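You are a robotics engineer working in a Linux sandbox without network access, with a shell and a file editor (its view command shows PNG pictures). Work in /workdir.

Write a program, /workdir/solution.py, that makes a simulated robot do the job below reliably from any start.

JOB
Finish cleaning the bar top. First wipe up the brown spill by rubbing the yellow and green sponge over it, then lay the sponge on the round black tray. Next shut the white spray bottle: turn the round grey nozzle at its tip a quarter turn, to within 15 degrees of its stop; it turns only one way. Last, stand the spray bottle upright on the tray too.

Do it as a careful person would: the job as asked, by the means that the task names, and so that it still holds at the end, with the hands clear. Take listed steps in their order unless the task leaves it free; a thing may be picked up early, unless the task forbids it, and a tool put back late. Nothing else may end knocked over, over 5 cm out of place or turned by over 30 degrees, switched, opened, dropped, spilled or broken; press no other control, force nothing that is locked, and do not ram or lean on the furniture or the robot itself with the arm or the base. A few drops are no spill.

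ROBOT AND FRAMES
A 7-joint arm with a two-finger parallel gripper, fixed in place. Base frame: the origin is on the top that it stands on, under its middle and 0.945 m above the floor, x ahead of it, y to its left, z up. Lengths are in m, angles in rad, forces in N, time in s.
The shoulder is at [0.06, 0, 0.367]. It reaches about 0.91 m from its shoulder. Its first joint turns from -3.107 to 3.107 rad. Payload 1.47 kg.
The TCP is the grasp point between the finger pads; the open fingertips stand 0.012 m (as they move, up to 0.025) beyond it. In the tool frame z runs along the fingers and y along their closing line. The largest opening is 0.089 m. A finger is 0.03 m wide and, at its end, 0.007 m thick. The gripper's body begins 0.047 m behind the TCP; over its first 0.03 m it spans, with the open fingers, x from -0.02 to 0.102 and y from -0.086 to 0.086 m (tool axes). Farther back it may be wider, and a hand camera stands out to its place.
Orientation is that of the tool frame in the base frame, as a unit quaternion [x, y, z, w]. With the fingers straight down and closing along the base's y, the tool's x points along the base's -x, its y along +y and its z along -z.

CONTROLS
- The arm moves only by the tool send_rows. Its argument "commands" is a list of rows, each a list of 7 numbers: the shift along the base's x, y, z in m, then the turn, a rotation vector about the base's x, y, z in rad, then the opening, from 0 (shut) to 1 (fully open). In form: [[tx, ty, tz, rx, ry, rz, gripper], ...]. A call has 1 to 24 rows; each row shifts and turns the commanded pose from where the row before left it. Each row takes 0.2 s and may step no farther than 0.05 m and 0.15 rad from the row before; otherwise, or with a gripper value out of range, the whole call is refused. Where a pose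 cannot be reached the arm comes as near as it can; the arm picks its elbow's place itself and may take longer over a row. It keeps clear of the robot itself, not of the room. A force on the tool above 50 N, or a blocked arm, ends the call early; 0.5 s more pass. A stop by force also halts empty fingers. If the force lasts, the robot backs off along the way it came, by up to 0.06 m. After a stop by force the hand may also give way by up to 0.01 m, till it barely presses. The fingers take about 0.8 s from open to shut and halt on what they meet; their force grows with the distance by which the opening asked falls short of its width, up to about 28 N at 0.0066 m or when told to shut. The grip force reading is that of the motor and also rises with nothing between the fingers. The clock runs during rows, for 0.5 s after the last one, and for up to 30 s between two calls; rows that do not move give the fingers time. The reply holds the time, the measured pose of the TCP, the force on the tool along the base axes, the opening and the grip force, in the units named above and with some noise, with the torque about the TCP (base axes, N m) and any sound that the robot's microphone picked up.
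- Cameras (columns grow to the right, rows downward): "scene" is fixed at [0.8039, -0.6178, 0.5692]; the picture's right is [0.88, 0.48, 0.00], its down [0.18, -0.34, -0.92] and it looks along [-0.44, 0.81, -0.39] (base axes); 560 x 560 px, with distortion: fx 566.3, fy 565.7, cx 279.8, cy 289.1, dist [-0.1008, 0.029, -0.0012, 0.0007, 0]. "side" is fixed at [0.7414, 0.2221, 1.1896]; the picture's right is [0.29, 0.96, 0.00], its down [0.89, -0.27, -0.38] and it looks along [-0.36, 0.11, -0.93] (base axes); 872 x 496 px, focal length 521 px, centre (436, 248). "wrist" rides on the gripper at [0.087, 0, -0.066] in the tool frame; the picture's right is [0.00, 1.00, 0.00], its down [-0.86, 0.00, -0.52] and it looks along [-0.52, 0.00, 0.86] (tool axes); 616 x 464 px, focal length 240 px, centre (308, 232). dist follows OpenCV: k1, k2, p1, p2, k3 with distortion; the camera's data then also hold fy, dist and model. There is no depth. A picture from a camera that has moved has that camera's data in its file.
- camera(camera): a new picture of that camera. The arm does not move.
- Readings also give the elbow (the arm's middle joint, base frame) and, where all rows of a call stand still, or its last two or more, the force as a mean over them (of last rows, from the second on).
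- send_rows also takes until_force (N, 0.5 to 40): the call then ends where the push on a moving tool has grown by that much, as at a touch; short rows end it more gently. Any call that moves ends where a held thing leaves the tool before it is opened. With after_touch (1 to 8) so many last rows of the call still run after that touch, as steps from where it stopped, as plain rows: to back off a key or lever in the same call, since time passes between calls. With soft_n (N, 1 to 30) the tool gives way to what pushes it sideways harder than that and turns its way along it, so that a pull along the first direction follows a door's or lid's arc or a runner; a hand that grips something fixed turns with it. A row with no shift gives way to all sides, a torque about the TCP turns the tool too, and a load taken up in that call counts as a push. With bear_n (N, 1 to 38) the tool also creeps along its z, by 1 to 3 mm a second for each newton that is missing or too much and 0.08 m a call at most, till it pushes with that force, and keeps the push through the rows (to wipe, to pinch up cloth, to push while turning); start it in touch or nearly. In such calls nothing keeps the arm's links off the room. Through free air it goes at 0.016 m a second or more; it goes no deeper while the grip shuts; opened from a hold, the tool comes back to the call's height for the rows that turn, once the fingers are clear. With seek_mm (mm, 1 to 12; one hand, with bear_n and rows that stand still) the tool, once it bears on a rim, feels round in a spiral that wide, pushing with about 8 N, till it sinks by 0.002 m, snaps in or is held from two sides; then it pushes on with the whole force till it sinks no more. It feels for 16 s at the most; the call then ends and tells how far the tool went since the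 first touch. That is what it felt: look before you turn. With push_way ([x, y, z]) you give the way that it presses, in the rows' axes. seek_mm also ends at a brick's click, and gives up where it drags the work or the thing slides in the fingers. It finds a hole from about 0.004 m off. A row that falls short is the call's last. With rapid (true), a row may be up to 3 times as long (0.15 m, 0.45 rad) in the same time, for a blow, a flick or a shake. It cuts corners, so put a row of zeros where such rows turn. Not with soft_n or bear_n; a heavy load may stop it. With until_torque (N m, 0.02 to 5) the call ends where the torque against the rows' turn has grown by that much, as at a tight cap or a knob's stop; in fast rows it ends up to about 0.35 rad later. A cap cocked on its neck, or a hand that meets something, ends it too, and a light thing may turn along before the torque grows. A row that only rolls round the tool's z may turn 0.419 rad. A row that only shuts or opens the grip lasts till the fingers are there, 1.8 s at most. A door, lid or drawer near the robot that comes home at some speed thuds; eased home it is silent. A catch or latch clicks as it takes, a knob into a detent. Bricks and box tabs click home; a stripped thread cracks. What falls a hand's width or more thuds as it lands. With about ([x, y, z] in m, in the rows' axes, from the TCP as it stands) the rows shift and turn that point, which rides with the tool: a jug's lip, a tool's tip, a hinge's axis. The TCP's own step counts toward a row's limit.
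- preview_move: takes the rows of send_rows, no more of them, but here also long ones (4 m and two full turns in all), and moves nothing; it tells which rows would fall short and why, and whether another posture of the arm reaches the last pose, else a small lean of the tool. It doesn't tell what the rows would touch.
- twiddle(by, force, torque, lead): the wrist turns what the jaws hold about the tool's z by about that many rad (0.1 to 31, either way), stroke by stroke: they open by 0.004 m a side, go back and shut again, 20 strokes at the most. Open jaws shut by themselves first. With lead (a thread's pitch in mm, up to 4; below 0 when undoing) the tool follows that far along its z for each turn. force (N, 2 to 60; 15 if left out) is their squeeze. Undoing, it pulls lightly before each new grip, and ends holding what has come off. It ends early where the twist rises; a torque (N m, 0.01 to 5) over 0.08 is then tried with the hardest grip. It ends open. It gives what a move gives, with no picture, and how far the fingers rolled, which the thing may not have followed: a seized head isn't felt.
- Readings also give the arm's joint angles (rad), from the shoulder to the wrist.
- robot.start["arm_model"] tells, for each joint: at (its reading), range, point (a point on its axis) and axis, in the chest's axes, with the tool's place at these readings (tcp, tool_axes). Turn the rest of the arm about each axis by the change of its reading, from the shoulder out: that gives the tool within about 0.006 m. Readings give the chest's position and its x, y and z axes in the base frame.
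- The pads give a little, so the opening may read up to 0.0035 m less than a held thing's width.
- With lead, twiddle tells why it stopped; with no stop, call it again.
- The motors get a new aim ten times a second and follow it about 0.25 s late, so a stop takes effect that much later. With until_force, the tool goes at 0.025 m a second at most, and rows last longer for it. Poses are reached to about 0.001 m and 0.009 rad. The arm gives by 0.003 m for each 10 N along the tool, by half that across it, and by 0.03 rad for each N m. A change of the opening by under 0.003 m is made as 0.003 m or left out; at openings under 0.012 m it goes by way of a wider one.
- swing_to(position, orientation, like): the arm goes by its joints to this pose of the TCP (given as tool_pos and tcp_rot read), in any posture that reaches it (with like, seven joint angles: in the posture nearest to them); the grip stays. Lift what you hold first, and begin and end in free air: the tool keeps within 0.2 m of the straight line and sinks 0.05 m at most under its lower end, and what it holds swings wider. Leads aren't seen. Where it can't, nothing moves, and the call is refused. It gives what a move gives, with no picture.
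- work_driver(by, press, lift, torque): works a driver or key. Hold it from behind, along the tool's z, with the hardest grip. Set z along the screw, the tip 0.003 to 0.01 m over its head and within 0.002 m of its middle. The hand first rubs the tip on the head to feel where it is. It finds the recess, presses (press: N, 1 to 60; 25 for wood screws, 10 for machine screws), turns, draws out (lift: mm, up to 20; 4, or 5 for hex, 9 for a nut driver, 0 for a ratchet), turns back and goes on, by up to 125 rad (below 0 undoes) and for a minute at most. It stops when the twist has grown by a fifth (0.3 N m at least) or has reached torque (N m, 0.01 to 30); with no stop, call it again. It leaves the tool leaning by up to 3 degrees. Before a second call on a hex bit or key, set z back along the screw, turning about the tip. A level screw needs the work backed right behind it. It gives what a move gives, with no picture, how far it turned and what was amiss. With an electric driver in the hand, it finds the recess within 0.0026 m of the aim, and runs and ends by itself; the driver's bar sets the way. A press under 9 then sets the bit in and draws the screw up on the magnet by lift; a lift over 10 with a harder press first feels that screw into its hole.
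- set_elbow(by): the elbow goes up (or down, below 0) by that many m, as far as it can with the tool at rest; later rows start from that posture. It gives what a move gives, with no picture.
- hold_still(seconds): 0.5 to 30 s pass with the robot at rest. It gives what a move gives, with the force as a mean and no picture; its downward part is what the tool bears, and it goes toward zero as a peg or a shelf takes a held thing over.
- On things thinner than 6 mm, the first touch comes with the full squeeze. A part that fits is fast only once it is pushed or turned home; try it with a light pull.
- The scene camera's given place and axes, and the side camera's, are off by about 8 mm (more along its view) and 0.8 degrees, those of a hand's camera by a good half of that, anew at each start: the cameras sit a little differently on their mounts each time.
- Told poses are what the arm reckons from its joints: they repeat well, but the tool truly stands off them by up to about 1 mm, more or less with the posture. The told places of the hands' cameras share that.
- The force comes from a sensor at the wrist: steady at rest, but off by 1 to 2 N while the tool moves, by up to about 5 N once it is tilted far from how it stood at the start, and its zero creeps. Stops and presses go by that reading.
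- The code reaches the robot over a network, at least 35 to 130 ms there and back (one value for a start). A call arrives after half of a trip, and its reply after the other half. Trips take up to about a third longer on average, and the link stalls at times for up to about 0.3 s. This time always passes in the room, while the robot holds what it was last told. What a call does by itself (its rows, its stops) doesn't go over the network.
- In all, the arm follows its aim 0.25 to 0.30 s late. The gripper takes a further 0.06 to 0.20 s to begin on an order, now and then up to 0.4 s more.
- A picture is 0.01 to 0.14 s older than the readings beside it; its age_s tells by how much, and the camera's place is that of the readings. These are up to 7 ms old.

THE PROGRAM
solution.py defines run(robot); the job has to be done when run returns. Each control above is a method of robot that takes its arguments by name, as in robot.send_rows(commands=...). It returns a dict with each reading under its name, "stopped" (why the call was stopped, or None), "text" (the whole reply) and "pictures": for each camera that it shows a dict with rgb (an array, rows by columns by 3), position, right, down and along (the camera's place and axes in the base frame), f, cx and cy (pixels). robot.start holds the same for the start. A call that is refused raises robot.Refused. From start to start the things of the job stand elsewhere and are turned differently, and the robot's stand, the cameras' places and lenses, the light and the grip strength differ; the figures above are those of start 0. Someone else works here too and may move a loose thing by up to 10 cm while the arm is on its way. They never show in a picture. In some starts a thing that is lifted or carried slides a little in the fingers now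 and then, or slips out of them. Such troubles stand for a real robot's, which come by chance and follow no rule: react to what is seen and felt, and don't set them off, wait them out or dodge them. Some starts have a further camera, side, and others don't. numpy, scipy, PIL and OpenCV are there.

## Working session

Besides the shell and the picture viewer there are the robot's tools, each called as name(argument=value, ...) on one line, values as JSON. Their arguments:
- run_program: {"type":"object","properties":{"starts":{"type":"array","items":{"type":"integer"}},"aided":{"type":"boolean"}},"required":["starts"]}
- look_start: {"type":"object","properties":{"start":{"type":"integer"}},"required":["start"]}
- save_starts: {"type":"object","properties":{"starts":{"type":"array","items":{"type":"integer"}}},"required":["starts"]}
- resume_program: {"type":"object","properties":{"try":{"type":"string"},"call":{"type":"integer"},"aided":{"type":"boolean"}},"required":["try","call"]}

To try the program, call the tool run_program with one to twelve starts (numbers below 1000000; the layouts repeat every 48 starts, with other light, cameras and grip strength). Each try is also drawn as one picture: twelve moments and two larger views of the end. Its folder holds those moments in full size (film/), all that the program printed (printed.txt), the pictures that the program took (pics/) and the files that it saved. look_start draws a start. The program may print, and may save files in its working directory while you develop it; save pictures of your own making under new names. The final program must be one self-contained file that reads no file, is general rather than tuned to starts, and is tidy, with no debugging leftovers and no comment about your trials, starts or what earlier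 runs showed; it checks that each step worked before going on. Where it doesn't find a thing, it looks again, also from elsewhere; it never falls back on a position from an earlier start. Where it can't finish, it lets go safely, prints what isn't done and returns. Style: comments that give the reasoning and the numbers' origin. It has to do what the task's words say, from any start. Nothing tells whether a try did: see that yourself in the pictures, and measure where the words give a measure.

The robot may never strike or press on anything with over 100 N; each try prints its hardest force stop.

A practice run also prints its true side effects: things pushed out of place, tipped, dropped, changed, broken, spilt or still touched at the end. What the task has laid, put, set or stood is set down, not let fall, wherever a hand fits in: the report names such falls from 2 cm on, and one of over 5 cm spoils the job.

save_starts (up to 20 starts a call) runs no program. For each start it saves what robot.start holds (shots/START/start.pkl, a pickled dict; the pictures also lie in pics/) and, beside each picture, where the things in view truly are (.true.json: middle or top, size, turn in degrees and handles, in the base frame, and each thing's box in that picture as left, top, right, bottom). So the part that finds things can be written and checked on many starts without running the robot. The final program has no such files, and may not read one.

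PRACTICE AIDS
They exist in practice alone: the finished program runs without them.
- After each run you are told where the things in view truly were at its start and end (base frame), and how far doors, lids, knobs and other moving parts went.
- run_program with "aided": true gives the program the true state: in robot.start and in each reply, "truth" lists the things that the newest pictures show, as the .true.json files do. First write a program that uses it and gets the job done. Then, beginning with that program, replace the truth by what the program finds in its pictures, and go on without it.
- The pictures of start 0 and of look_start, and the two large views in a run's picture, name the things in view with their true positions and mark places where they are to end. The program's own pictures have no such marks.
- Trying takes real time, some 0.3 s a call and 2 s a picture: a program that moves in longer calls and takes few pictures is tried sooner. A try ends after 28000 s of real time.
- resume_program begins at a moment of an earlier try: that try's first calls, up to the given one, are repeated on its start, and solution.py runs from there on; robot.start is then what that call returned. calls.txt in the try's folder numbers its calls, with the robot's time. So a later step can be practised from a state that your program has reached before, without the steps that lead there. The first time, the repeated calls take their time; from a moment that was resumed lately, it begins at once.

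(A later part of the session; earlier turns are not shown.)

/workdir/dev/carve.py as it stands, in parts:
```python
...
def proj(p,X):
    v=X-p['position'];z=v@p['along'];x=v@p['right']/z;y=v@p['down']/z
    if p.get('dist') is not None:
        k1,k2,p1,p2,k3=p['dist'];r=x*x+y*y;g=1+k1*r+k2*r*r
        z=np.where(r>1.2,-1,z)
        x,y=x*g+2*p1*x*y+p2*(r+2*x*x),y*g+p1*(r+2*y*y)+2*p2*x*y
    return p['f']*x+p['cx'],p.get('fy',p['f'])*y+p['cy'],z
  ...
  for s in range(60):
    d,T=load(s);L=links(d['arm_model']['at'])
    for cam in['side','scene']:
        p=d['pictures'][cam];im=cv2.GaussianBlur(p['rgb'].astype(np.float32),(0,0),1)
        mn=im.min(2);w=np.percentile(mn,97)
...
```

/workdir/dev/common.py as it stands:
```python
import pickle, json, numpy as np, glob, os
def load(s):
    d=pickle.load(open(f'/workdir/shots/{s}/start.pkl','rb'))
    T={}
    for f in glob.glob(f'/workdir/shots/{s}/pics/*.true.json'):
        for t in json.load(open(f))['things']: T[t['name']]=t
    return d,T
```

View /workdir/dev/c.png

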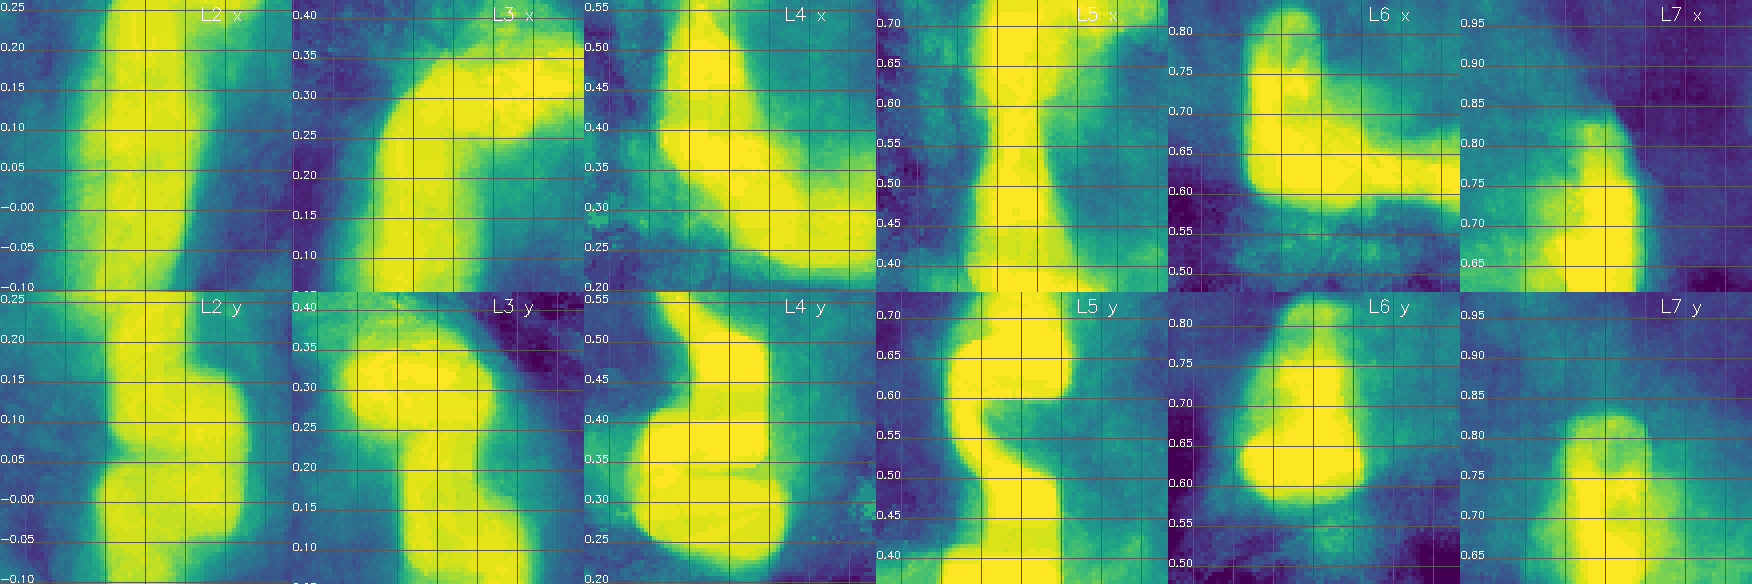

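```bash
cd /workdir/dev; cat > ortho.py <<'E'
from carve import *
def ortho(p,X):
    u,v,z=proj(p,X.reshape(-1,3));u[z<0]=-9
    return cv2.remap(p['rgb'],u.reshape(X.shape[:2]).astype(np.float32),v.reshape(X.shape[:2]).astype(np.float32),cv2.INTER_LINEAR)
def med(L):
    A=np.array(L,np.float32);A[A.sum(-1)==0]=np.nan
    return np.nan_to_num(np.nanmedian(A,0)).astype(np.uint8)
gx,gy=np.meshgrid(np.arange(-.8,.8,.002),np.arange(.55,-.55,-.002))
L=[];M=[]
hx,hy=np.meshgrid(np.arange(-.3,.3,.002),np.arange(.55,-.55,-.002))
for s in range(0,48,1):
    d,T=load(s);tr=T['round tray'];a=np.radians(tr['yaw']);o=tr['centre']
    X=np.stack([o[0]+np.cos(a)*gx-np.sin(a)*gy,o[1]+np.sin(a)*gx+np.cos(a)*gy,0*gx],-1)
    if s%2 or tr['yaw']!=-135:L.append(ortho(d['pictures']['side'],X))
    M.append(ortho(d['pictures']['side'],np.stack([hx,hy,0*hx+.1],-1)))
A=med(L);B=med(M)
for t in np.arange(-.8,.81,.1):
    u=int((t+.8)/.002);cv2.line(A,(u,0),(u,549),(0,0,255),1);cv2.putText(A,'%.1f'%t,(u,12),0,.4,(255,255,0))
    u=int((t+.3)/.002);cv2.line(B,(u,0),(u,549),(0,0,255),1);cv2.putText(B,'%.1f'%t,(u,12),0,.4,(255,255,0))
    v=int((.55-t)/.002)
    for I in(A,B):cv2.line(I,(0,v),(800,v),(0,0,255),1);cv2.putText(I,'%.1f'%t,(0,v),0,.4,(255,255,0))
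Image.fromarray(np.hstack([A,B])).resize((1650,825)).save('o.png')
E
python3 ortho.py 2>/dev/null
```

```text
(no output)
```

View /workdir/dev/o.png

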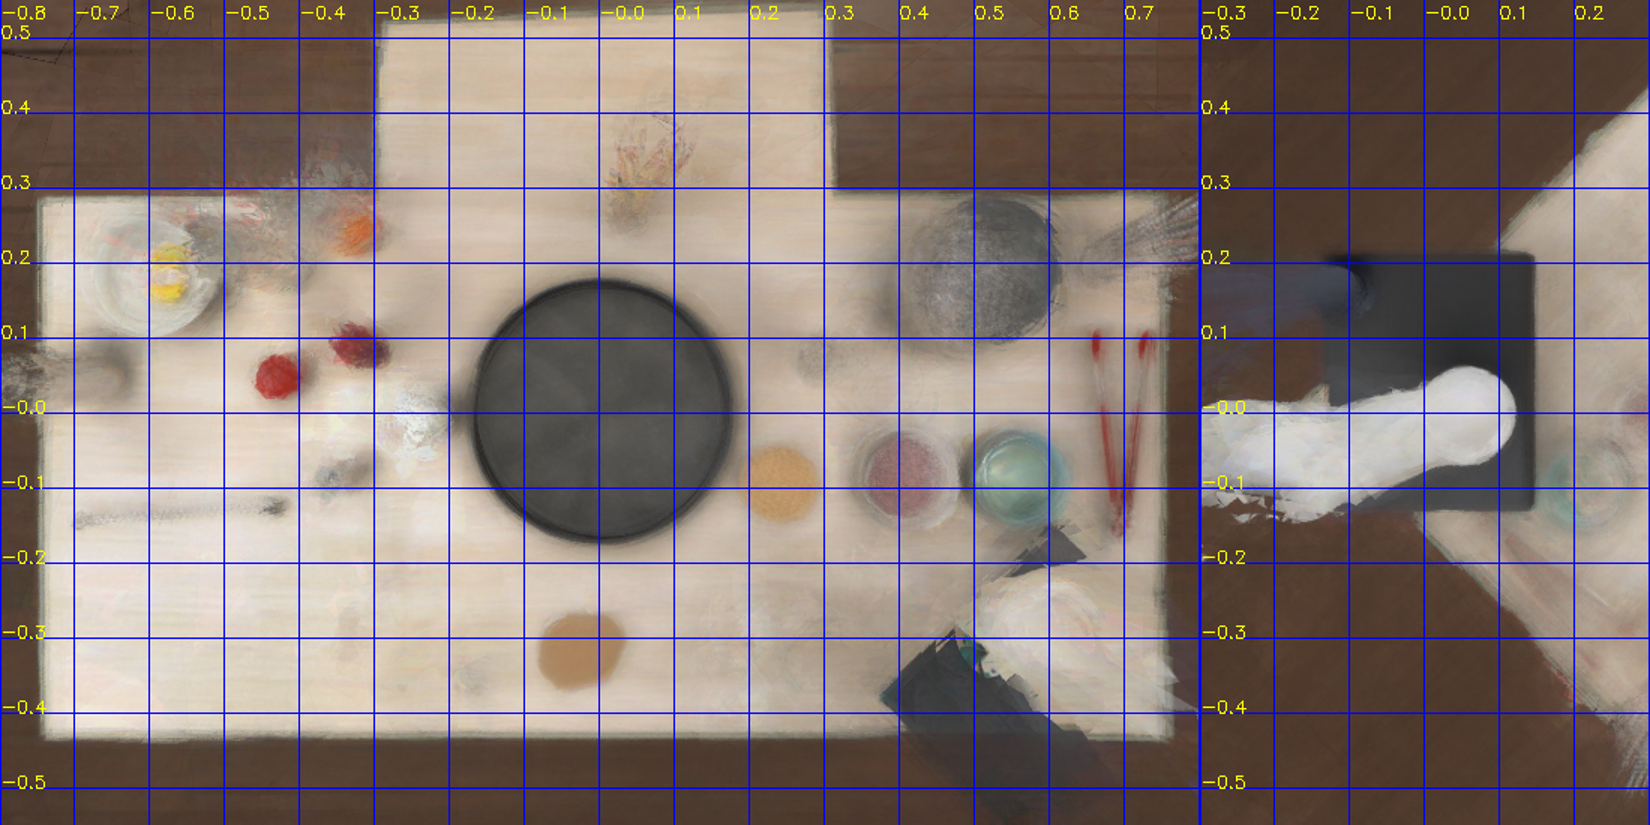

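```bash
cd /workdir/dev; cat > explib.py <<'E'
import numpy as np, pickle, time
from scipy.spatial.transform import Rotation as Rot
np.set_printoptions(precision=4,suppress=True,linewidth=200)
def unit(v): v=np.array(v,float);return v/np.linalg.norm(v)
def frame(z,y):
    z=unit(z);y=unit(np.array(y)-z*(z@np.array(y)));return np.c_[np.cross(y,z),y,z]
def framex(z,x):
    z=unit(z);x=unit(np.array(x)-z*(z@np.array(x)));return np.c_[x,np.cross(z,x),z]
class H:
    def __init__(s,robot):
        s.r=robot;s.last=robot.start;s.g=1.0;s.log=[];s.n=0
        s.truth={t['name']:t for t in robot.start.get('truth',[])}
    @property
    def p(s): return np.array(s.last['tool_pos'])
    @property
    def R(s): return Rot.from_quat(s.last['tcp_rot']).as_matrix()
    def take(s,r,tag=''):
        s.last=r
        for t in r.get('truth',[]) or []: s.truth[t['name']]=t
        print(tag,'t',r['t'],'p',r['tool_pos'],'F',r['ft_force'],'M',r['wrist_torque'],'gap',r['finger_gap'],r['gripper_force'],'q',r['joint angles'],r['stopped'] or '', [l for l in r['text'].split('\n') if not l.startswith(('t:','tool_pos','tcp_rot','ft_f','wrist_t','finger_g','gripper_f','joint a','elbow','chest'))] or '')
        return r
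    def rows(s,rows,tag='',**k): return s.take(s.r.send_rows(commands=[[float(x) for x in r] for r in rows],**k),tag)
    def go(s,p,R=None,step=.03,turn=.1,tag='',**k):
        R=s.R if R is None else R
        d=np.array(p)-s.p;w=Rot.from_matrix(R@s.R.T).as_rotvec()
        n=int(max(1,np.ceil(np.linalg.norm(d)/step),np.ceil(np.linalg.norm(w)/turn)))
        rows=[list(d/n)+list(w/n)+[s.g]]*n
        while rows:
            r=s.rows(rows[:24],tag,**k);rows=rows[24:]
            if r['stopped']:break
        return r
    def grip(s,w,tag='grip'):
        s.g=min(1,w/.089);return s.rows([[0]*6+[s.g]]*2,tag)
    def swing(s,p,R,like=None,tag='swing'):
        k={} if like is None else {'like':[float(x) for x in like]}
        return s.take(s.r.swing_to(position=[float(x) for x in p],orientation=[float(x) for x in Rot.from_matrix(R).as_quat()],**k),tag)
    def pic(s,cam='wrist'):
        r=s.r.camera(camera=cam)
        for t in r.get('truth',[]) or []: s.truth[t['name']]=t
        s.log.append((cam,r));pickle.dump(s.log,open('log.pkl','wb'));return r
E
cat > e1.py <<'E'
def run(robot):
    h=H(robot);b=h.truth['spray bottle'];c=np.array(b['centre']);a=np.radians(b['yaw']);ex=np.array([np.cos(a),np.sin(a),0]);ez=np.array([0,0,1.]);ey=np.cross(ez,ex)
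    head=np.array([c[0],c[1],.25])
    CAM=np.array([.087,0,-.066]);AL=np.array([-.52,0,.86])
    def view(dirn,dist,x):
        # camera at head+dirn*dist, looking about at the head
        R=framex(-np.array(dirn),x)@Rot.from_euler('y',0.45).as_matrix()
        p=head+unit(dirn)*dist-R@CAM
        print(robot.preview_move(commands=[list(p-h.p)+list(Rot.from_matrix(R@h.R.T).as_rotvec())+[1]])['text'])
        h.go(p,R);r=h.pic();print(r.keys())
    h.go([.3,.33,.45]);h.pic()
    for ang in [0,60,120]:
        x=Rot.from_euler('z',np.radians(ang)).apply(-ex)
        view(ez,.17,x)
    h.go(h.p+[0,0,.05])
    view(ez,.2,-ex)
    view(ez+.7*ey,.2,-ex)
    view(.25*ez+ey,.2,-ex)
    view(ez+.7*ey,.2,-ex)
    view(ez,.2,-ex)
    view(ez-.7*ey,.2,-ex)
    view(.25*ez-ey,.2,-ex)
    h.pic('scene')
    print(h.truth)
E
cat explib.py e1.py > ../solution.py
```

```text
(no output)
```

run_program(starts=[0], aided=true)

```text
start 0: the program ran to its end; ended at 30 s after 34 calls; force stops 0; side effects: sponge was laid on the spill, not wiped over it; picture: runs/004_start0/film.png
truly, at the start (base frame, m): sponge middle [0.609, 0.528, 0.016]; round tray middle [0.636, 0.212, 0.012], turned -135.0 degrees; spray bottle nozzle middle [0.264, 0.327, 0.259], turned to 90.0 degrees (shut 0.0, open 90.0); spray bottle middle [0.312, 0.315, 0.135], turned -13.0 degrees; spray bottle trigger middle [0.276, 0.324, 0.225], turned to -0.0 degrees (shut 0.0, open 20.0)
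truly, at the end (base frame, m): sponge middle [0.609, 0.528, 0.016]; round tray middle [0.636, 0.212, 0.012], turned -135.0 degrees; spray bottle nozzle middle [0.264, 0.327, 0.259], turned to 90.0 degrees (shut 0.0, open 90.0); spray bottle middle [0.312, 0.315, 0.135], turned -13.0 degrees; spray bottle trigger middle [0.276, 0.324, 0.225], turned to -0.0 degrees (shut 0.0, open 20.0); coaster middle [0.403, 0.113, 0.003], turned -127.0 degrees; plain tall glass middle [0.484, -0.039, 0.113], turned -135.0 degrees; sugar dish middle [0.293, -0.011, 0.014], turned -135.0 degrees; ice cube middle [0.399, -0.172, 0.07], turned -127.0 degrees; ice cube middle [0.44, -0.166, 0.07], turned -102.0 degrees; syrup dish middle [0.191, -0.113, 0.014], turned -135.0 degrees; ice cube middle [0.416, -0.168, 0.047], turned -166.0 degrees
truly, parts that move: spray bottle nozzle turns from 0 (shut) to 90 (open) degrees: 90 at the start, 90 to 90 on the way, 90 at the end; spray bottle trigger turns from 0 (shut) to 20 (open) degrees: -0 at the start, -0 to -0 on the way, -0 at the end
, -0.955, 1.998, -1.271]  ["joints allow a turn about the tool's z of: [5.236, -1.92]"]
dict_keys(['stopped', 'text', 'taken', 'truth', 'pictures'])
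every row is in reach
 t 26.9 p [0.3465, 0.2465, 0.3333] F [-0.6, -0.5, 0.7] M [0.0, -0.09, -0.11] gap 0.0887 0.1 q [-1.063, 1.845, 1.986, 2.377, -0.977, 1.478, -1.679]  ["joints allow a turn about the tool's z of: [5.934, -1.396]"]
dict_keys(['stopped', 'text', 'taken', 'truth', 'pictures'])
every row is in reach
 t 29.4 p [0.3378, 0.2074, 0.2747] F [-0.6, 0.2, 0.8] M [-0.09, -0.03, -0.12] gap 0.0887 0.1 q [-1.744, 1.904, 1.344, 2.662, -0.768, 0.97, -2.63]  ["joints allow a turn about the tool's z of: [6.283, -0.524]"]
dict_keys(['stopped', 'text', 'taken', 'truth', 'pictures'])
{'sponge': {'name': 'sponge', 'centre': [0.609, 0.528, 0.016], 'corners': [[0.663, 0.52, 0.003], [0.637, 0.574, 0.017], [0.556, 0.535, 0.029], [0.582, 0.481, 0.003]], 'top_z': 0.032}, 'round tray': {'name': 'round tray', 'centre': [0.636, 0.212, 0.012], 'size': [0.35, 0.35, 0.024], 'yaw': -135.0, 'tilt': 0, 'foot_top_z': [0.0, 0.024]}, 'spray bottle nozzle': {'name': 'spray bottle nozzle', 'centre': [0.264, 0.327, 0.259], 'handles': [[0.265, 0.326, 0.259]], 'moves': 'turns', 'axis': [0.97, -0.23, 0.0], 'pivot': [0.272, 0.325, 0.259], 'now': 90.0, 'shut_open': [0.0, 90.0]}, 'spray bottle': {'name': 'spray bottle', 'centre': [0.312, 0.315, 0.135], 'size': [0.111, 0.058, 0.27], 'yaw': -13.0, 'tilt': 0, 'foot_top_z': [0.0, 0.27]}, 'spray bottle trigger': {'name': 'spray bottle trigger', 'centre': [0.276, 0.324, 0.225], 'handles': [[0.27, 0.325, 0.22]], 'moves': 'turns', 'axis': [-0.23, -0.97, 0.0], 'pivot': [0.281, 0.323, 0.248], 'now': -0.0, 'shut_open': [0.0, 20.0]}, 'coaster': {'name': 'coaster', 'centre': [0.403, 0.113, 0.003], 'size': [0.1, 0.1, 0.006], 'yaw': -127.0, 'tilt': 0, 'foot_top_z': [0.0, 0.006]}, 'plain tall glass': {'name': 'plain tall glass', 'centre': [0.484, -0.039, 0.113], 'size':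 [0.079, 0.079, 0.226], 'yaw': -135.0, 'tilt': 0, 'foot_top_z': [0.0, 0.226]}, 'sugar dish': {'name': 'sugar dish', 'centre': [0.293, -0.011, 0.014], 'size': [0.124, 0.121, 0.027], 'yaw': -135.0, 'tilt': 0, 'foot_top_z': [0.0, 0.027]}, 'ice cube': {'name': 'ice cube', 'centre': [0.416, -0.168, 0.047], 'size': [0.031, 0.032, 0.03], 'yaw': -166.0, 'tilt': 66, 'foot_top_z': [0.027, 0.068]}, 'syrup dish': {'name': 'syrup dish', 'centre': [0.191, -0.113, 0.014], 'size': [0.124, 0.121, 0.027], 'yaw': -135.0, 'tilt': 0, 'foot_top_z': [0.0, 0.027]}}
```

```bash
cd /workdir/runs/004_start0; ls . pics | head -60; grep -v dict_keys printed.txt | cut -c1-250 | head -24; cat calls.txt | head -8 | cut -c1-200; python3 -c "
import pickle,numpy as np
from PIL import Image
L=pickle.load(open('log.pkl','rb'))
print(L[0][1]['text'],L[0][1]['taken'])
im=Image.new('RGB',(616*3,464*3))
for i,k in enumerate([1,2,3,4,5,6,7,9,10]):
    im.paste(Image.fromarray(L[k][1]['pictures']['wrist']['rgb']),(i%3*616,i//3*464))
im.save('../../dev/v.png')
"
```

```text
.:
calls.txt
film
film.png
log.pkl
pics
printed.txt
solution.py

pics:
000_scene.json
000_scene.png
000_side.json
000_side.png
000_wrist.json
000_wrist.png
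002_wrist.json
002_wrist.png
005_wrist.json
005_wrist.png
009_wrist.json
009_wrist.png
012_wrist.json
012_wrist.png
017_wrist.json
017_wrist.png
020_wrist.json
020_wrist.png
023_wrist.json
023_wrist.png
027_wrist.json
027_wrist.png
030_wrist.json
030_wrist.png
033_wrist.json
033_wrist.png
037_wrist.json
037_wrist.png
038_scene.json
038_scene.png
 t 1.9 p [0.2998, 0.3299, 0.4499] F [-0.2, 0.3, -0.1] M [-0.05, -0.02, -0.01] gap 0.0887 0.1 q [1.012, -0.237, -0.063, 1.937, -0.012, 1.443, -2.185]  ["joints allow a turn about the tool's z of: [5.411, -0.873]"]
every row is in reach
 t 4.0 p [0.3604, 0.3036, 0.323] F [0.1, -0.2, 0.1] M [0.01, 0.01, -0.03] gap 0.0887 0.0 q [0.855, 0.093, -0.253, 1.946, 0.354, 1.429, -2.424]  ["joints allow a turn about the tool's z of: [5.411, -0.524]"]
every row is in reach
 t 7.1 p [0.3462, 0.3511, 0.3229] F [0.1, -0.5, -0.1] M [0.06, 0.03, -0.02] gap 0.0887 0.0 q [0.761, 0.33, 0.134, 1.607, -0.01, 1.655, -3.065]  ["joints allow a turn about the tool's z of: [6.283, 0.0]"]
every row is in reach
 t 10.2 p [0.2975, 0.363, 0.3234] F [0.3, 0.0, 0.5] M [0.05, 0.07, 0.0] gap 0.0887 0.1 q [0.096, 1.337, 1.934, 1.745, -1.234, 2.321, -3.06]  ["joints allow a turn about the tool's z of: [6.283, 0.0]"]
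 t 11.5 p [0.2977, 0.362, 0.3731] F [0.4, -0.3, -0.3] M [0.04, 0.06, 0.0] gap 0.0887 0.0 q [0.169, 1.319, 2.037, 1.628, -1.232, 2.454, -3.061]  ["joints allow a turn about the tool's z of: [6.283, 0.0]"]
every row is in reach
 t 16.5 p [0.361, 0.3036, 0.3519] F [0.2, 0.2, 0.1] M [-0.03, 0.01, 0.01] gap 0.0887 0.1 q [-0.48, 1.464, 2.004, 1.817, -0.869, 1.887, -1.342]  ["joints allow a turn about the tool's z of: [5.236, -1.92]"]
every row is in reach
 t 19.0 p [0.3737, 0.3607, 0.3347] F [0.5, -0.6, 0.7] M [0.09, -0.02, -0.08] gap 0.0887 0.0 q [0.225, 1.241, 1.585, 0.939, -0.78, 2.365, -1.307]  ["joints allow a turn about the tool's z of: [4.887, -1.92]"]
would fall short: row 1 (row 1: the arm is stretched; short by 0.057 m and 0.576 rad; no clear posture reaches the last pose from here)
 t 20.6 p [0.374, 0.3696, 0.3207] F [0.5, -0.4, 0.1] M [0.03, 0.04, -0.05] gap 0.0887 0.0 q [0.63, 1.281, 1.361, 0.353, -0.913, 2.602, -1.522]  ['out of reach, approached as far as the arm can: row 3 (row 3: the arm is stretched; short by 0.009 m and
every row is in reach
 t 22.2 p [0.3747, 0.3611, 0.3341] F [0.4, -0.6, 0.2] M [0.07, 0.02, -0.05] gap 0.0887 0.0 q [0.232, 1.314, 1.724, 0.93, -0.892, 2.417, -1.258]  ["joints allow a turn about the tool's z of: [4.887, -1.92]"]
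every row is in reach
 t 24.5 p [0.3603, 0.3033, 0.3535] F [-0.3, -1.0, 0.2] M [0.11, -0.04, -0.08] gap 0.0887 0.1 q [-0.408, 1.583, 2.094, 1.794, -0.955, 1.998, -1.271]  ["joints allow a turn about the tool's z of: [5.236, -1.92]"]
every row is in reach
 t 26.9 p [0.3465, 0.2465, 0.3333] F [-0.6, -0.5, 0.7] M [0.0, -0.09, -0.11] gap 0.0887 0.1 q [-1.063, 1.845, 1.986, 2.377, -0.977, 1.478, -1.679]  ["joints allow a turn about the tool's z of: [5.934, -1.396]"]
every row is in reach
 t 29.4 p [0.3378, 0.2074, 0.2747] F [-0.6, 0.2, 0.8] M [-0.09, -0.03, -0.12] gap 0.0887 0.1 q [-1.744, 1.904, 1.344, 2.662, -0.768, 0.97, -2.63]  ["joints allow a turn about the tool's z of: [6.283, -0.524]"]
{'sponge': {'name': 'sponge', 'centre': [0.609, 0.528, 0.016], 'corners': [[0.663, 0.52, 0.003], [0.637, 0.574, 0.017], [0.556, 0.535, 0.029], [0.582, 0.481, 0.003]], 'top_z': 0.032}, 'round tray': {'name': 'round tray', 'centre': [0.636, 0.212, 0.01
1 1.9 s send_rows
2 2.0 s camera
3 2.1 s preview_move
4 4.0 s send_rows
5 4.1 s camera
6 4.2 s preview_move
7 7.1 s send_rows
8 7.2 s camera
taken 
```

View /workdir/dev/v.png

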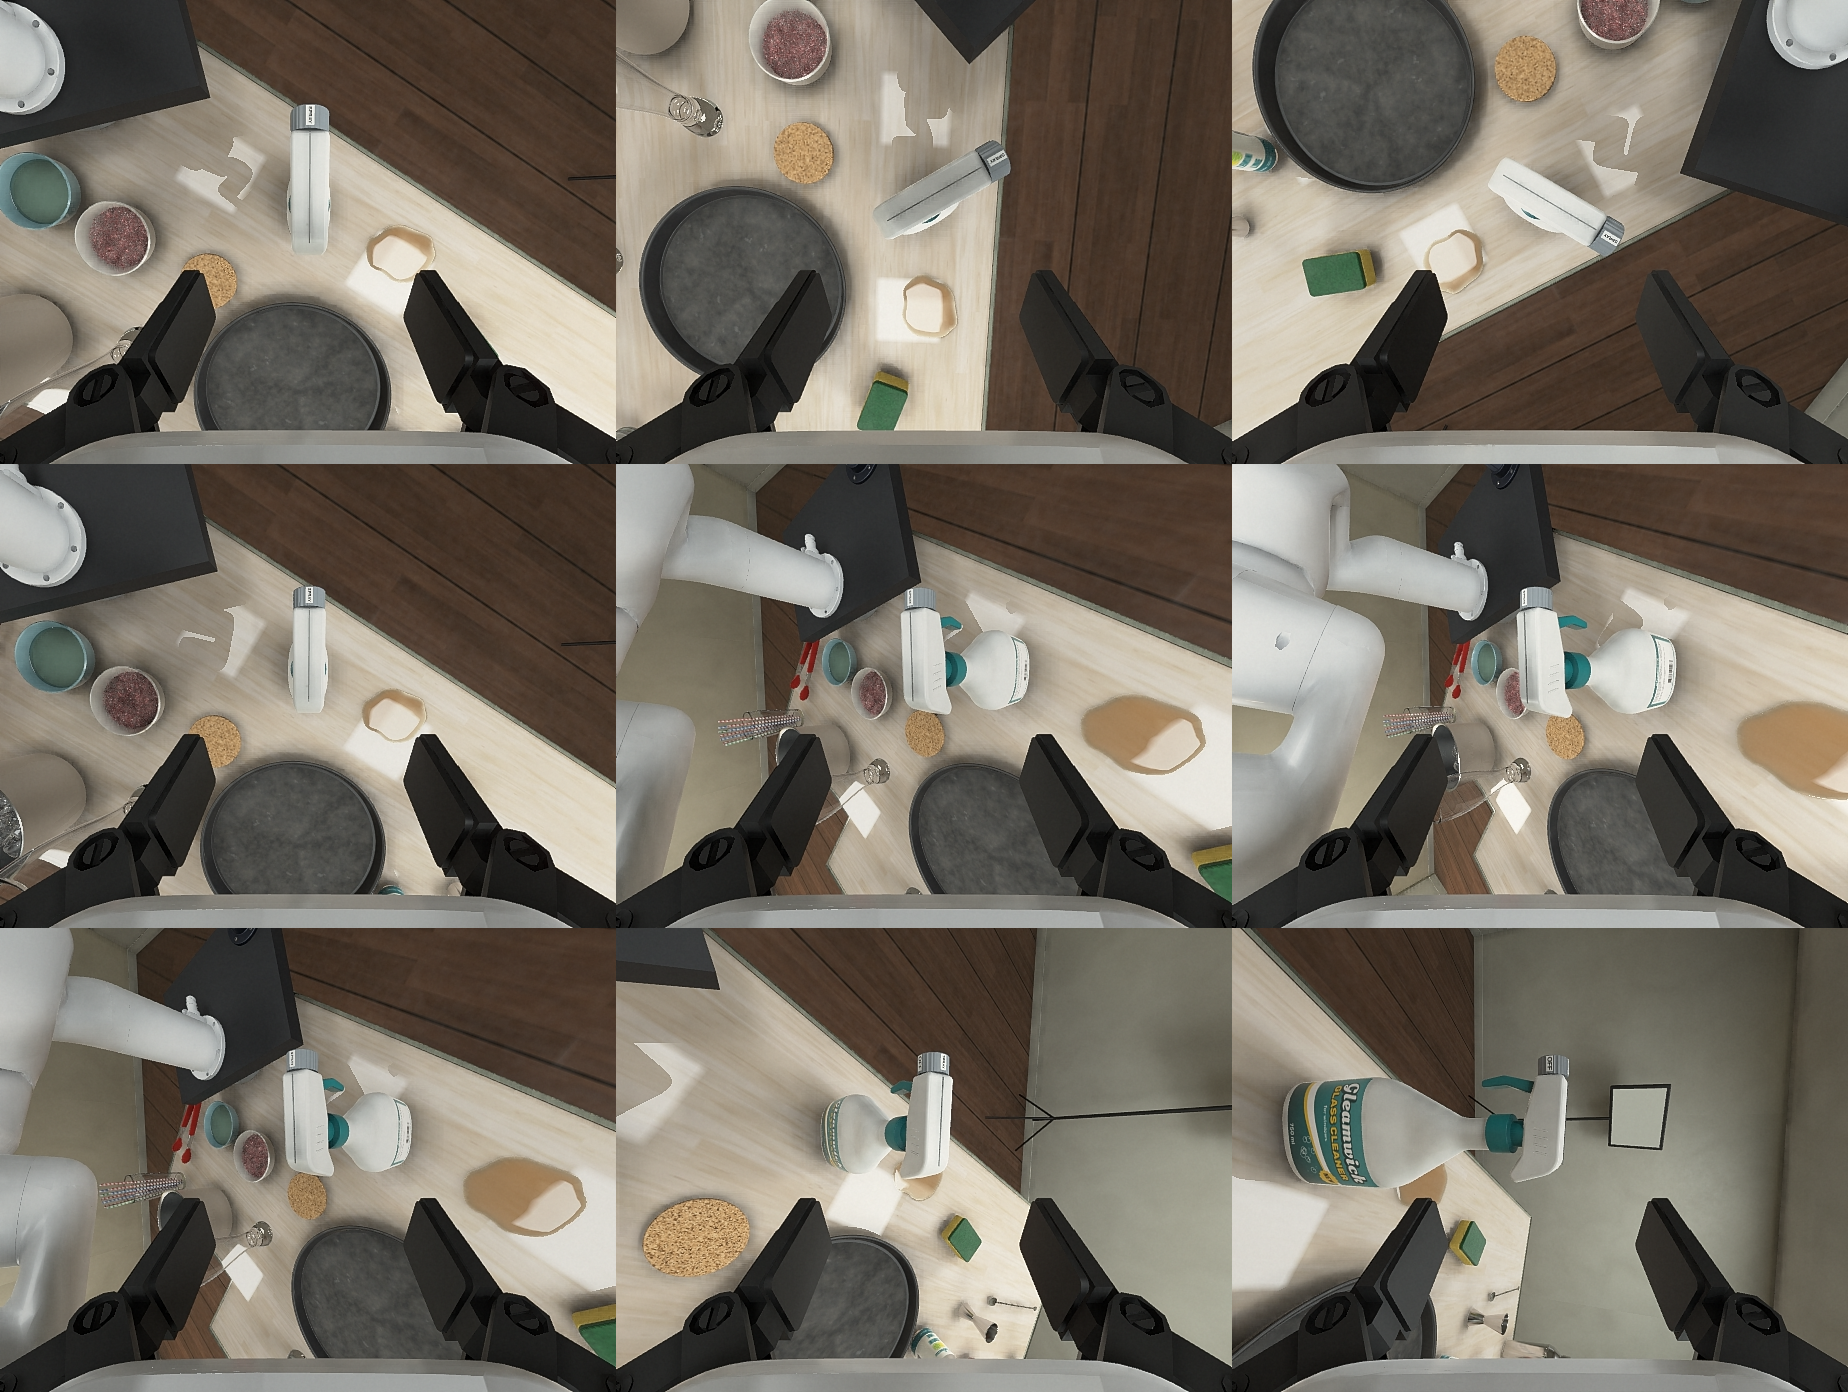

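```bash
cd /workdir/dev; cat > rect.py <<'E'
from carve import *
L=pickle.load(open('../runs/004_start0/log.pkl','rb'))
a=np.radians(-13.4);ex=np.array([np.cos(a),np.sin(a),0]);ez=np.array([0,0,1.]);ey=np.cross(ez,ex);c=np.array([.312,.315,0])
def rect(p,o,e1,e2,r1,r2,h=.00025):
    g1,g2=np.meshgrid(np.arange(*r1,h),np.arange(r2[1],r2[0],-h));X=o+g1[...,None]*e1+g2[...,None]*e2
    u,v,z=proj(p,X.reshape(-1,3));I=cv2.remap(p['rgb'],u.reshape(g1.shape).astype(np.float32)-.5,v.reshape(g1.shape).astype(np.float32)-.5,cv2.INTER_CUBIC)
    J=I.copy()
    for t in np.arange(-.1,.31,.01):
        u=int(round((t-r1[0])/h));v=int(round((r2[1]-t)/h))
        cv2.line(J,(u,0),(u,2000),(255,0,0),1);cv2.line(J,(0,v),(2000,v),(255,0,0),1)
    I=(I*.7+J*.3).astype(np.uint8)
    for t in np.arange(-.1,.31,.02):
        u=int(round((t-r1[0])/h));v=int(round((r2[1]-t)/h));cv2.putText(I,'%d'%round(t*1000),(u,12),0,.4,(255,255,0));cv2.putText(I,'%d'%round(t*1000),(0,v),0,.4,(255,0,255))
    return I
W=lambda k:L[k][1]['pictures']['wrist']
A=rect(W(10),c,ex,ez,(-.07,.07),(.14,.29))
B=np.vstack([rect(W(k),c+ez*.265,ex,ey,(-.07,.07),(-.025,.025)) for k in(1,2,3)])
C=rect(W(10),c,ex,ez,(-.07,.07),(-.01,.29),.0005)
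Image.fromarray(np.hstack([A[:600],B[:600],C[:600]])).save('v.png')
E
python3 rect.py
```

```text
(no output)
```

View /workdir/dev/v.png

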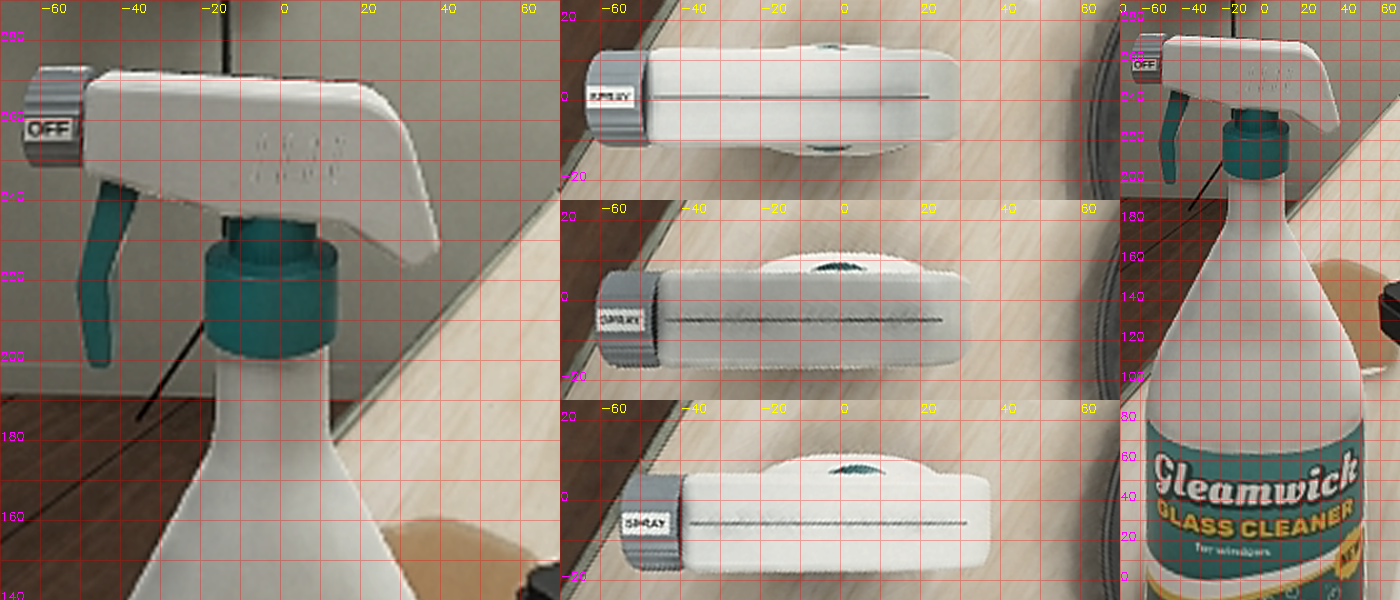

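```bash
cd /workdir/dev; cat > p10_arm.py <<'E'
# ---------------------------------------------------------------- geometry

EX, EY, EZ = np.eye(3)


def unit(v):
    v = np.asarray(v, float)
    return v / np.linalg.norm(v, axis=-1, keepdims=True)


def heading(angle):
    """Level unit vector at this angle from the base's x."""
    angle = np.asarray(angle, float)
    return np.stack([np.cos(angle), np.sin(angle), 0 * angle], -1)


def turn(axis, angle):
    """Rotation matrices about one axis, for one angle or an array of them."""
    x, y, z = unit(axis)
    k = np.array([[0, -z, y], [z, 0, -x], [-y, x, 0]])
    angle = np.asarray(angle, float)[..., None, None]
    return np.eye(3) + np.sin(angle) * k + (1 - np.cos(angle)) * (k @ k)


def tool_frame(along, closing):
    """Tool orientation from the fingers' direction and their closing line."""
    z = unit(along)
    y = unit(closing - z * (z @ closing))
    return np.column_stack([np.cross(y, z), y, z])


def apply(rot, v):
    return (rot @ np.asarray(v)[..., None])[..., 0]


def transposed(rot):
    return np.swapaxes(rot, -1, -2)


def wrap(angle, period=2 * np.pi):
    return (angle + period / 2) % period - period / 2


# ---------------------------------------------------------------- the arm

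# robot.start["arm_model"] turned back to all readings zero: the arm then points
# straight up and its joints turn about z, y, z, y, z, y, z.
UPPER_ARM = np.array([0.0525, 0, 0.293])     # shoulder to elbow
FOREARM = np.array([-0.0775, 0, 0.3425])     # elbow to wrist
WRIST_TO_TCP = np.array([-0.076, 0, 0.2467])
TOOL_AT_ZERO = np.diag([-1.0, -1.0, 1.0])
STRETCHED = 0.40                             # joint 4 with the elbow straight

# Balls (x, y, z, radius) round each link's outline as the fixed cameras see it,
# from the shoulder (links 2, 3), the elbow (4) or the wrist (5, 6).
LINK_BALLS = {
    2: [(0, .075, 0, .058), (0, .075, .06, .056), (0, .075, .115, .056), (0, 0, .115, .052)],
    3: [(0, 0, .17, .052), (0, 0, .225, .052), (.02, .015, .27, .056), (.0525, .025, .293, .056)],
    4: [(0, -.075, 0, .056), (0, -.025, 0, .054), (-.04, -.075, .042, .054),
        (-.0775, -.07, .085, .052), (-.0775, -.015, .09, .054), (-.0775, 0, .14, .05)],
    5: [(0, 0, -.16, .05), (0, -.025, -.115, .048), (0, -.05, -.075, .046),
        (0, -.058, -.04, .044), (0, -.052, 0, .048)],
    6: [(0, .02, 0, .052), (-.04, .012, 0, .052), (-.076, 0, 0, .05), (-.076, 0, .045, .047),
        (-.076, 0, .09, .044)],
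}
# The gripper's body and its camera, in the tool frame.
BODY_BALLS = [(0, .018, -.115, .04), (0, -.018, -.115, .04), (0, .025, -.078, .03),
              (0, -.025, -.078, .03), (.05, 0, -.105, .022),
              (.087, .008, -.076, .024), (.087, -.008, -.076, .024)]
MAX_GAP = 0.089
FINGER_WIDTH = 0.03


def fingertip(gap):
    """How far the tips stand beyond the TCP: each finger rides on a 0.055 m
    link, which gives the stated 0.012 m when open and 0.025 m near shut."""
    return np.sqrt(0.055 ** 2 - (0.0355 - (MAX_GAP - gap) / 2) ** 2) - 0.030


def hand_balls(gap):
    """Balls round the hand, in the tool frame, at this opening."""
    tip = fingertip(gap)
    balls = list(BODY_BALLS)
    for side in (-1, 1):
        balls += [(x, side * (gap / 2 + .004), tip - back, .007)
                  for x in (-.009, .009) for back in (.006, .02, .034)]
        balls += [(0, side * (gap / 2 + .014), tip - .048, .018),
                  (0, side * (gap / 2 + .024), tip - .066, .02),
                  (0, side * (gap / 4 + .04), -.08, .02)]
    return np.array(balls)


class Arm:
    """Kinematics, for whole arrays of postures at once."""

    def __init__(self, start):
        self.shoulder = np.array(start["chest position"]) + start["arm_model"]["point"][1]
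        self.low, self.high = np.array(start["arm_model"]["range"]).T

    def links(self, q):
        """Each link's orientation, a point on each joint's axis, and the TCP."""
        rots = [turn(EZ, q[..., 0])]
        for i in range(1, 7):
            rots.append(rots[-1] @ turn(EY if i % 2 else EZ, q[..., i]))
        shoulder = self.shoulder + 0 * q[..., :3]
        elbow = shoulder + rots[2] @ UPPER_ARM
        wrist = elbow + rots[3] @ FOREARM
        tcp = wrist + rots[5] @ WRIST_TO_TCP
        return rots, [shoulder, shoulder, shoulder, elbow, wrist, wrist, tcp]

    def pose(self, q):
        rots, points = self.links(np.asarray(q, float))
        return points[6], rots[6] @ TOOL_AT_ZERO

    def balls(self, q, hand):
        """Centres and radii of all balls: the links' first, then those of `hand`."""
        rots, points = self.links(q)
        parts = [(rots[k - 1], points[k - 1], np.array(b)) for k, b in LINK_BALLS.items()]
        parts.append((rots[6] @ TOOL_AT_ZERO, points[6], hand))
        centres = [p[..., None, :] + b[:, :3] @ transposed(r) for r, p, b in parts]
        return np.concatenate(centres, -2), np.concatenate([b[:, 3] for _, _, b in parts])

    def slack(self, q):
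        """Angle left to the nearest joint limit or to the straight elbow."""
        return np.minimum(np.minimum(q - self.low, self.high - q).min(-1), q[..., 3] - STRETCHED)

    def postures(self, pos, rot, count=48):
        """Postures for each of the poses, and the index of the pose of each.
        Joint 7 is sampled. It fixes the wrist, whose distance fixes joint 4;
        the elbow then swings round till axes 5 and 6 are square."""
        pos, rot = np.reshape(pos, (-1, 3)), np.reshape(rot, (-1, 3, 3))
        index = np.repeat(np.arange(len(pos)), count)
        q7 = np.tile(np.linspace(self.low[6], self.high[6], count + 2)[1:-1], len(pos))
        r6 = rot[index] @ TOOL_AT_ZERO @ turn(EZ, -q7)
        reach = pos[index] - r6 @ WRIST_TO_TCP - self.shoulder
        a, b = np.linalg.norm(UPPER_ARM), np.linalg.norm(FOREARM)
        cosine = ((reach ** 2).sum(1) - a * a - b * b) / (2 * a * b)
        index, q7, r6, reach, cosine = (v[abs(cosine) < 1] for v in (index, q7, r6, reach, cosine))
        q4 = STRETCHED + np.arccos(cosine)
        bend = turn(EY, q4)
        own = unit(UPPER_ARM + bend @ FOREARM)
        own_up = np.cross(own, EY)
        line, axis5, axis6 = unit(reach), bend[:, :, 2], r6[:, :, 1]
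        lean = (axis6 * line).sum(1)
        across = unit(axis6 - lean[:, None] * line)
        swing = -(axis5 * own).sum(1) * lean / ((axis5 * own_up).sum(1) * np.sqrt(1 - lean ** 2))
        found = []
        for side in (-1, 1):
            rest = side * np.sqrt(np.maximum(0, 1 - swing ** 2))
            up = swing[:, None] * across + rest[:, None] * np.cross(line, across)
            r3 = (np.stack([line, np.cross(up, line), up], -1)
                  @ np.stack([own, EY + 0 * own, own_up], -2))
            m = transposed(r3 @ bend) @ r6
            q5, q6 = np.arctan2(-m[:, 0, 1], m[:, 1, 1]), np.arctan2(-m[:, 2, 0], m[:, 2, 2])
            for s in (-1, 1):
                found.append(np.column_stack([
                    np.arctan2(s * r3[:, 1, 2], s * r3[:, 0, 2]),
                    s * np.arccos(np.clip(r3[:, 2, 2], -1, 1)),
                    np.arctan2(s * r3[:, 2, 1], -s * r3[:, 2, 0]), q4, q5, q6, q7]))
        q, index = np.concatenate(found), np.tile(index, 4)
        good = np.tile(abs(swing) < 1, 4) & (self.slack(q) > 0)
        return q[good], index[good]

    def step(self, q, pos, rot, rounds=3):
        """Go on to a nearby pose with the least joint motion, as rows do.
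        Gives the new postures and how far each falls short."""
        for last in [False] * rounds + [True]:
            rots, points = self.links(q)
            m = rot @ transposed(rots[6] @ TOOL_AT_ZERO)
            spin = np.stack([m[..., 2, 1] - m[..., 1, 2], m[..., 0, 2] - m[..., 2, 0],
                             m[..., 1, 0] - m[..., 0, 1]], -1) / 2
            miss = np.concatenate([pos - points[6], 0.3 * spin], -1)
            if last:
                return q, np.linalg.norm(miss, axis=-1)
            axes = np.stack([r[..., 1 if i % 2 else 2] for i, r in enumerate(rots)], -2)
            levers = points[6][..., None, :] - np.stack(points, -2)
            jac = np.concatenate([np.cross(axes, levers), 0.3 * axes], -1)
            gram = transposed(jac) @ jac + 2e-5 * np.eye(6)
            q = q + np.clip((jac @ np.linalg.solve(gram, miss[..., None]))[..., 0], -0.4, 0.4)
E
cat > p00_head.py <<'E'
import cv2
import numpy as np
from scipy import ndimage, optimize
from scipy.spatial.transform import Rotation

E
cat > t1.py <<'E'
from common import *
exec(open('p00_head.py').read()+open('p10_arm.py').read())
np.set_printoptions(precision=3,suppress=True,linewidth=200)
d,T=load(0);A=Arm(d);q=np.array(d['arm_model']['at']);p,R=A.pose(q);print(p,d['tool_pos'])
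Q,i=A.postures(p,R);pp,RR=A.pose(Q);print(len(Q),abs(pp-p).max(),abs(RR-R).max(),abs(Q-q).max(1).min())
import re
qs=[q]+[np.array(eval(m)) for m in re.findall(r' q (\[.*?\])',open('../runs/004_start0/printed.txt').read())]
for a,b in zip(qs,qs[1:]):
    p0,R0=A.pose(a);p1,R1=A.pose(b);w=Rotation.from_matrix(R1@R0.T).as_rotvec();q=a
    for t in np.linspace(0,1,41)[1:]: q,e=A.step(q,p0+t*(p1-p0),Rotation.from_rotvec(w*t).as_matrix()@R0)
    print(b,q-b,b-a)
E
python3 t1.py
```

```text
[0.165 0.406 0.402] [0.1653, 0.4061, 0.4018]
55 3.046799457911975e-05 5.954167280747269e-16 0.24403765699139734
[ 1.012 -0.237 -0.063  1.937 -0.012  1.443 -2.185] [ 0.015 -0.    -0.013 -0.    -0.003  0.     0.003] [-0.15  -0.034 -0.204 -0.103 -0.041  0.139 -0.338]
[ 0.855  0.093 -0.253  1.946  0.354  1.429 -2.424] [ 0.015  0.    -0.015 -0.     0.001  0.    -0.001] [-0.157  0.33  -0.19   0.009  0.366 -0.014 -0.239]
[ 0.761  0.33   0.134  1.607 -0.01   1.655 -3.065] [ 0.193 -0.001 -0.229 -0.     0.056  0.001 -0.049] [-0.094  0.237  0.387 -0.339 -0.364  0.226 -0.641]
[ 0.096  1.337  1.934  1.745 -1.234  2.321 -3.06 ] [ 0.772 -1.186 -1.633  0.125  0.904 -0.837 -0.685] [-0.665  1.007  1.8    0.138 -1.224  0.666  0.005]
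[ 0.169  1.319  2.037  1.628 -1.232  2.454 -3.061] [-0.034 -0.066 -0.053  0.007  0.049 -0.065 -0.028] [ 0.073 -0.018  0.103 -0.117  0.002  0.133 -0.001]
[-0.48   1.464  2.004  1.817 -0.869  1.887 -1.342] [ 0.001  0.003  0.002 -0.    -0.002  0.002  0.002] [-0.649  0.145 -0.033  0.189  0.363 -0.567  1.719]
[ 0.225  1.241  1.585  0.939 -0.78   2.365 -1.307] [ 0.001  0.007  0.013 -0.001 -0.009  0.005  0.005] [ 0.705 -0.223 -0.419 -0.878  0.089  0.478  0.035]
[ 0.63   1.281  1.361  0.353 -0.913  2.602 -1.522] [-0.021 -0.004 -0.001  0.035  0.022 -0.011  0.018] [ 0.405  0.04  -0.224 -0.586 -0.133  0.237 -0.215]
[ 0.232  1.314  1.724  0.93  -0.892  2.417 -1.258] [ 0.723 -0.034 -0.435 -1.15  -0.348  0.226 -0.7  ] [-0.398  0.033  0.363  0.577  0.021 -0.185  0.264]
[-0.408  1.583  2.094  1.794 -0.955  1.998 -1.271] [-0.002 -0.004 -0.003  0.     0.003 -0.003 -0.002] [-0.64   0.269  0.37   0.864 -0.063 -0.419 -0.013]
[-1.063  1.845  1.986  2.377 -0.977  1.478 -1.679] [ 0.193  0.308  0.173 -0.029 -0.178  0.287  0.133] [-0.655  0.262 -0.108  0.583 -0.022 -0.52  -0.408]
[-1.744  1.904  1.344  2.662 -0.768  0.97  -2.63 ] [-0.136  0.485 -0.063 -0.049 -0.335  0.379  0.252] [-0.681  0.059 -0.642  0.285  0.209 -0.508 -0.951]
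```

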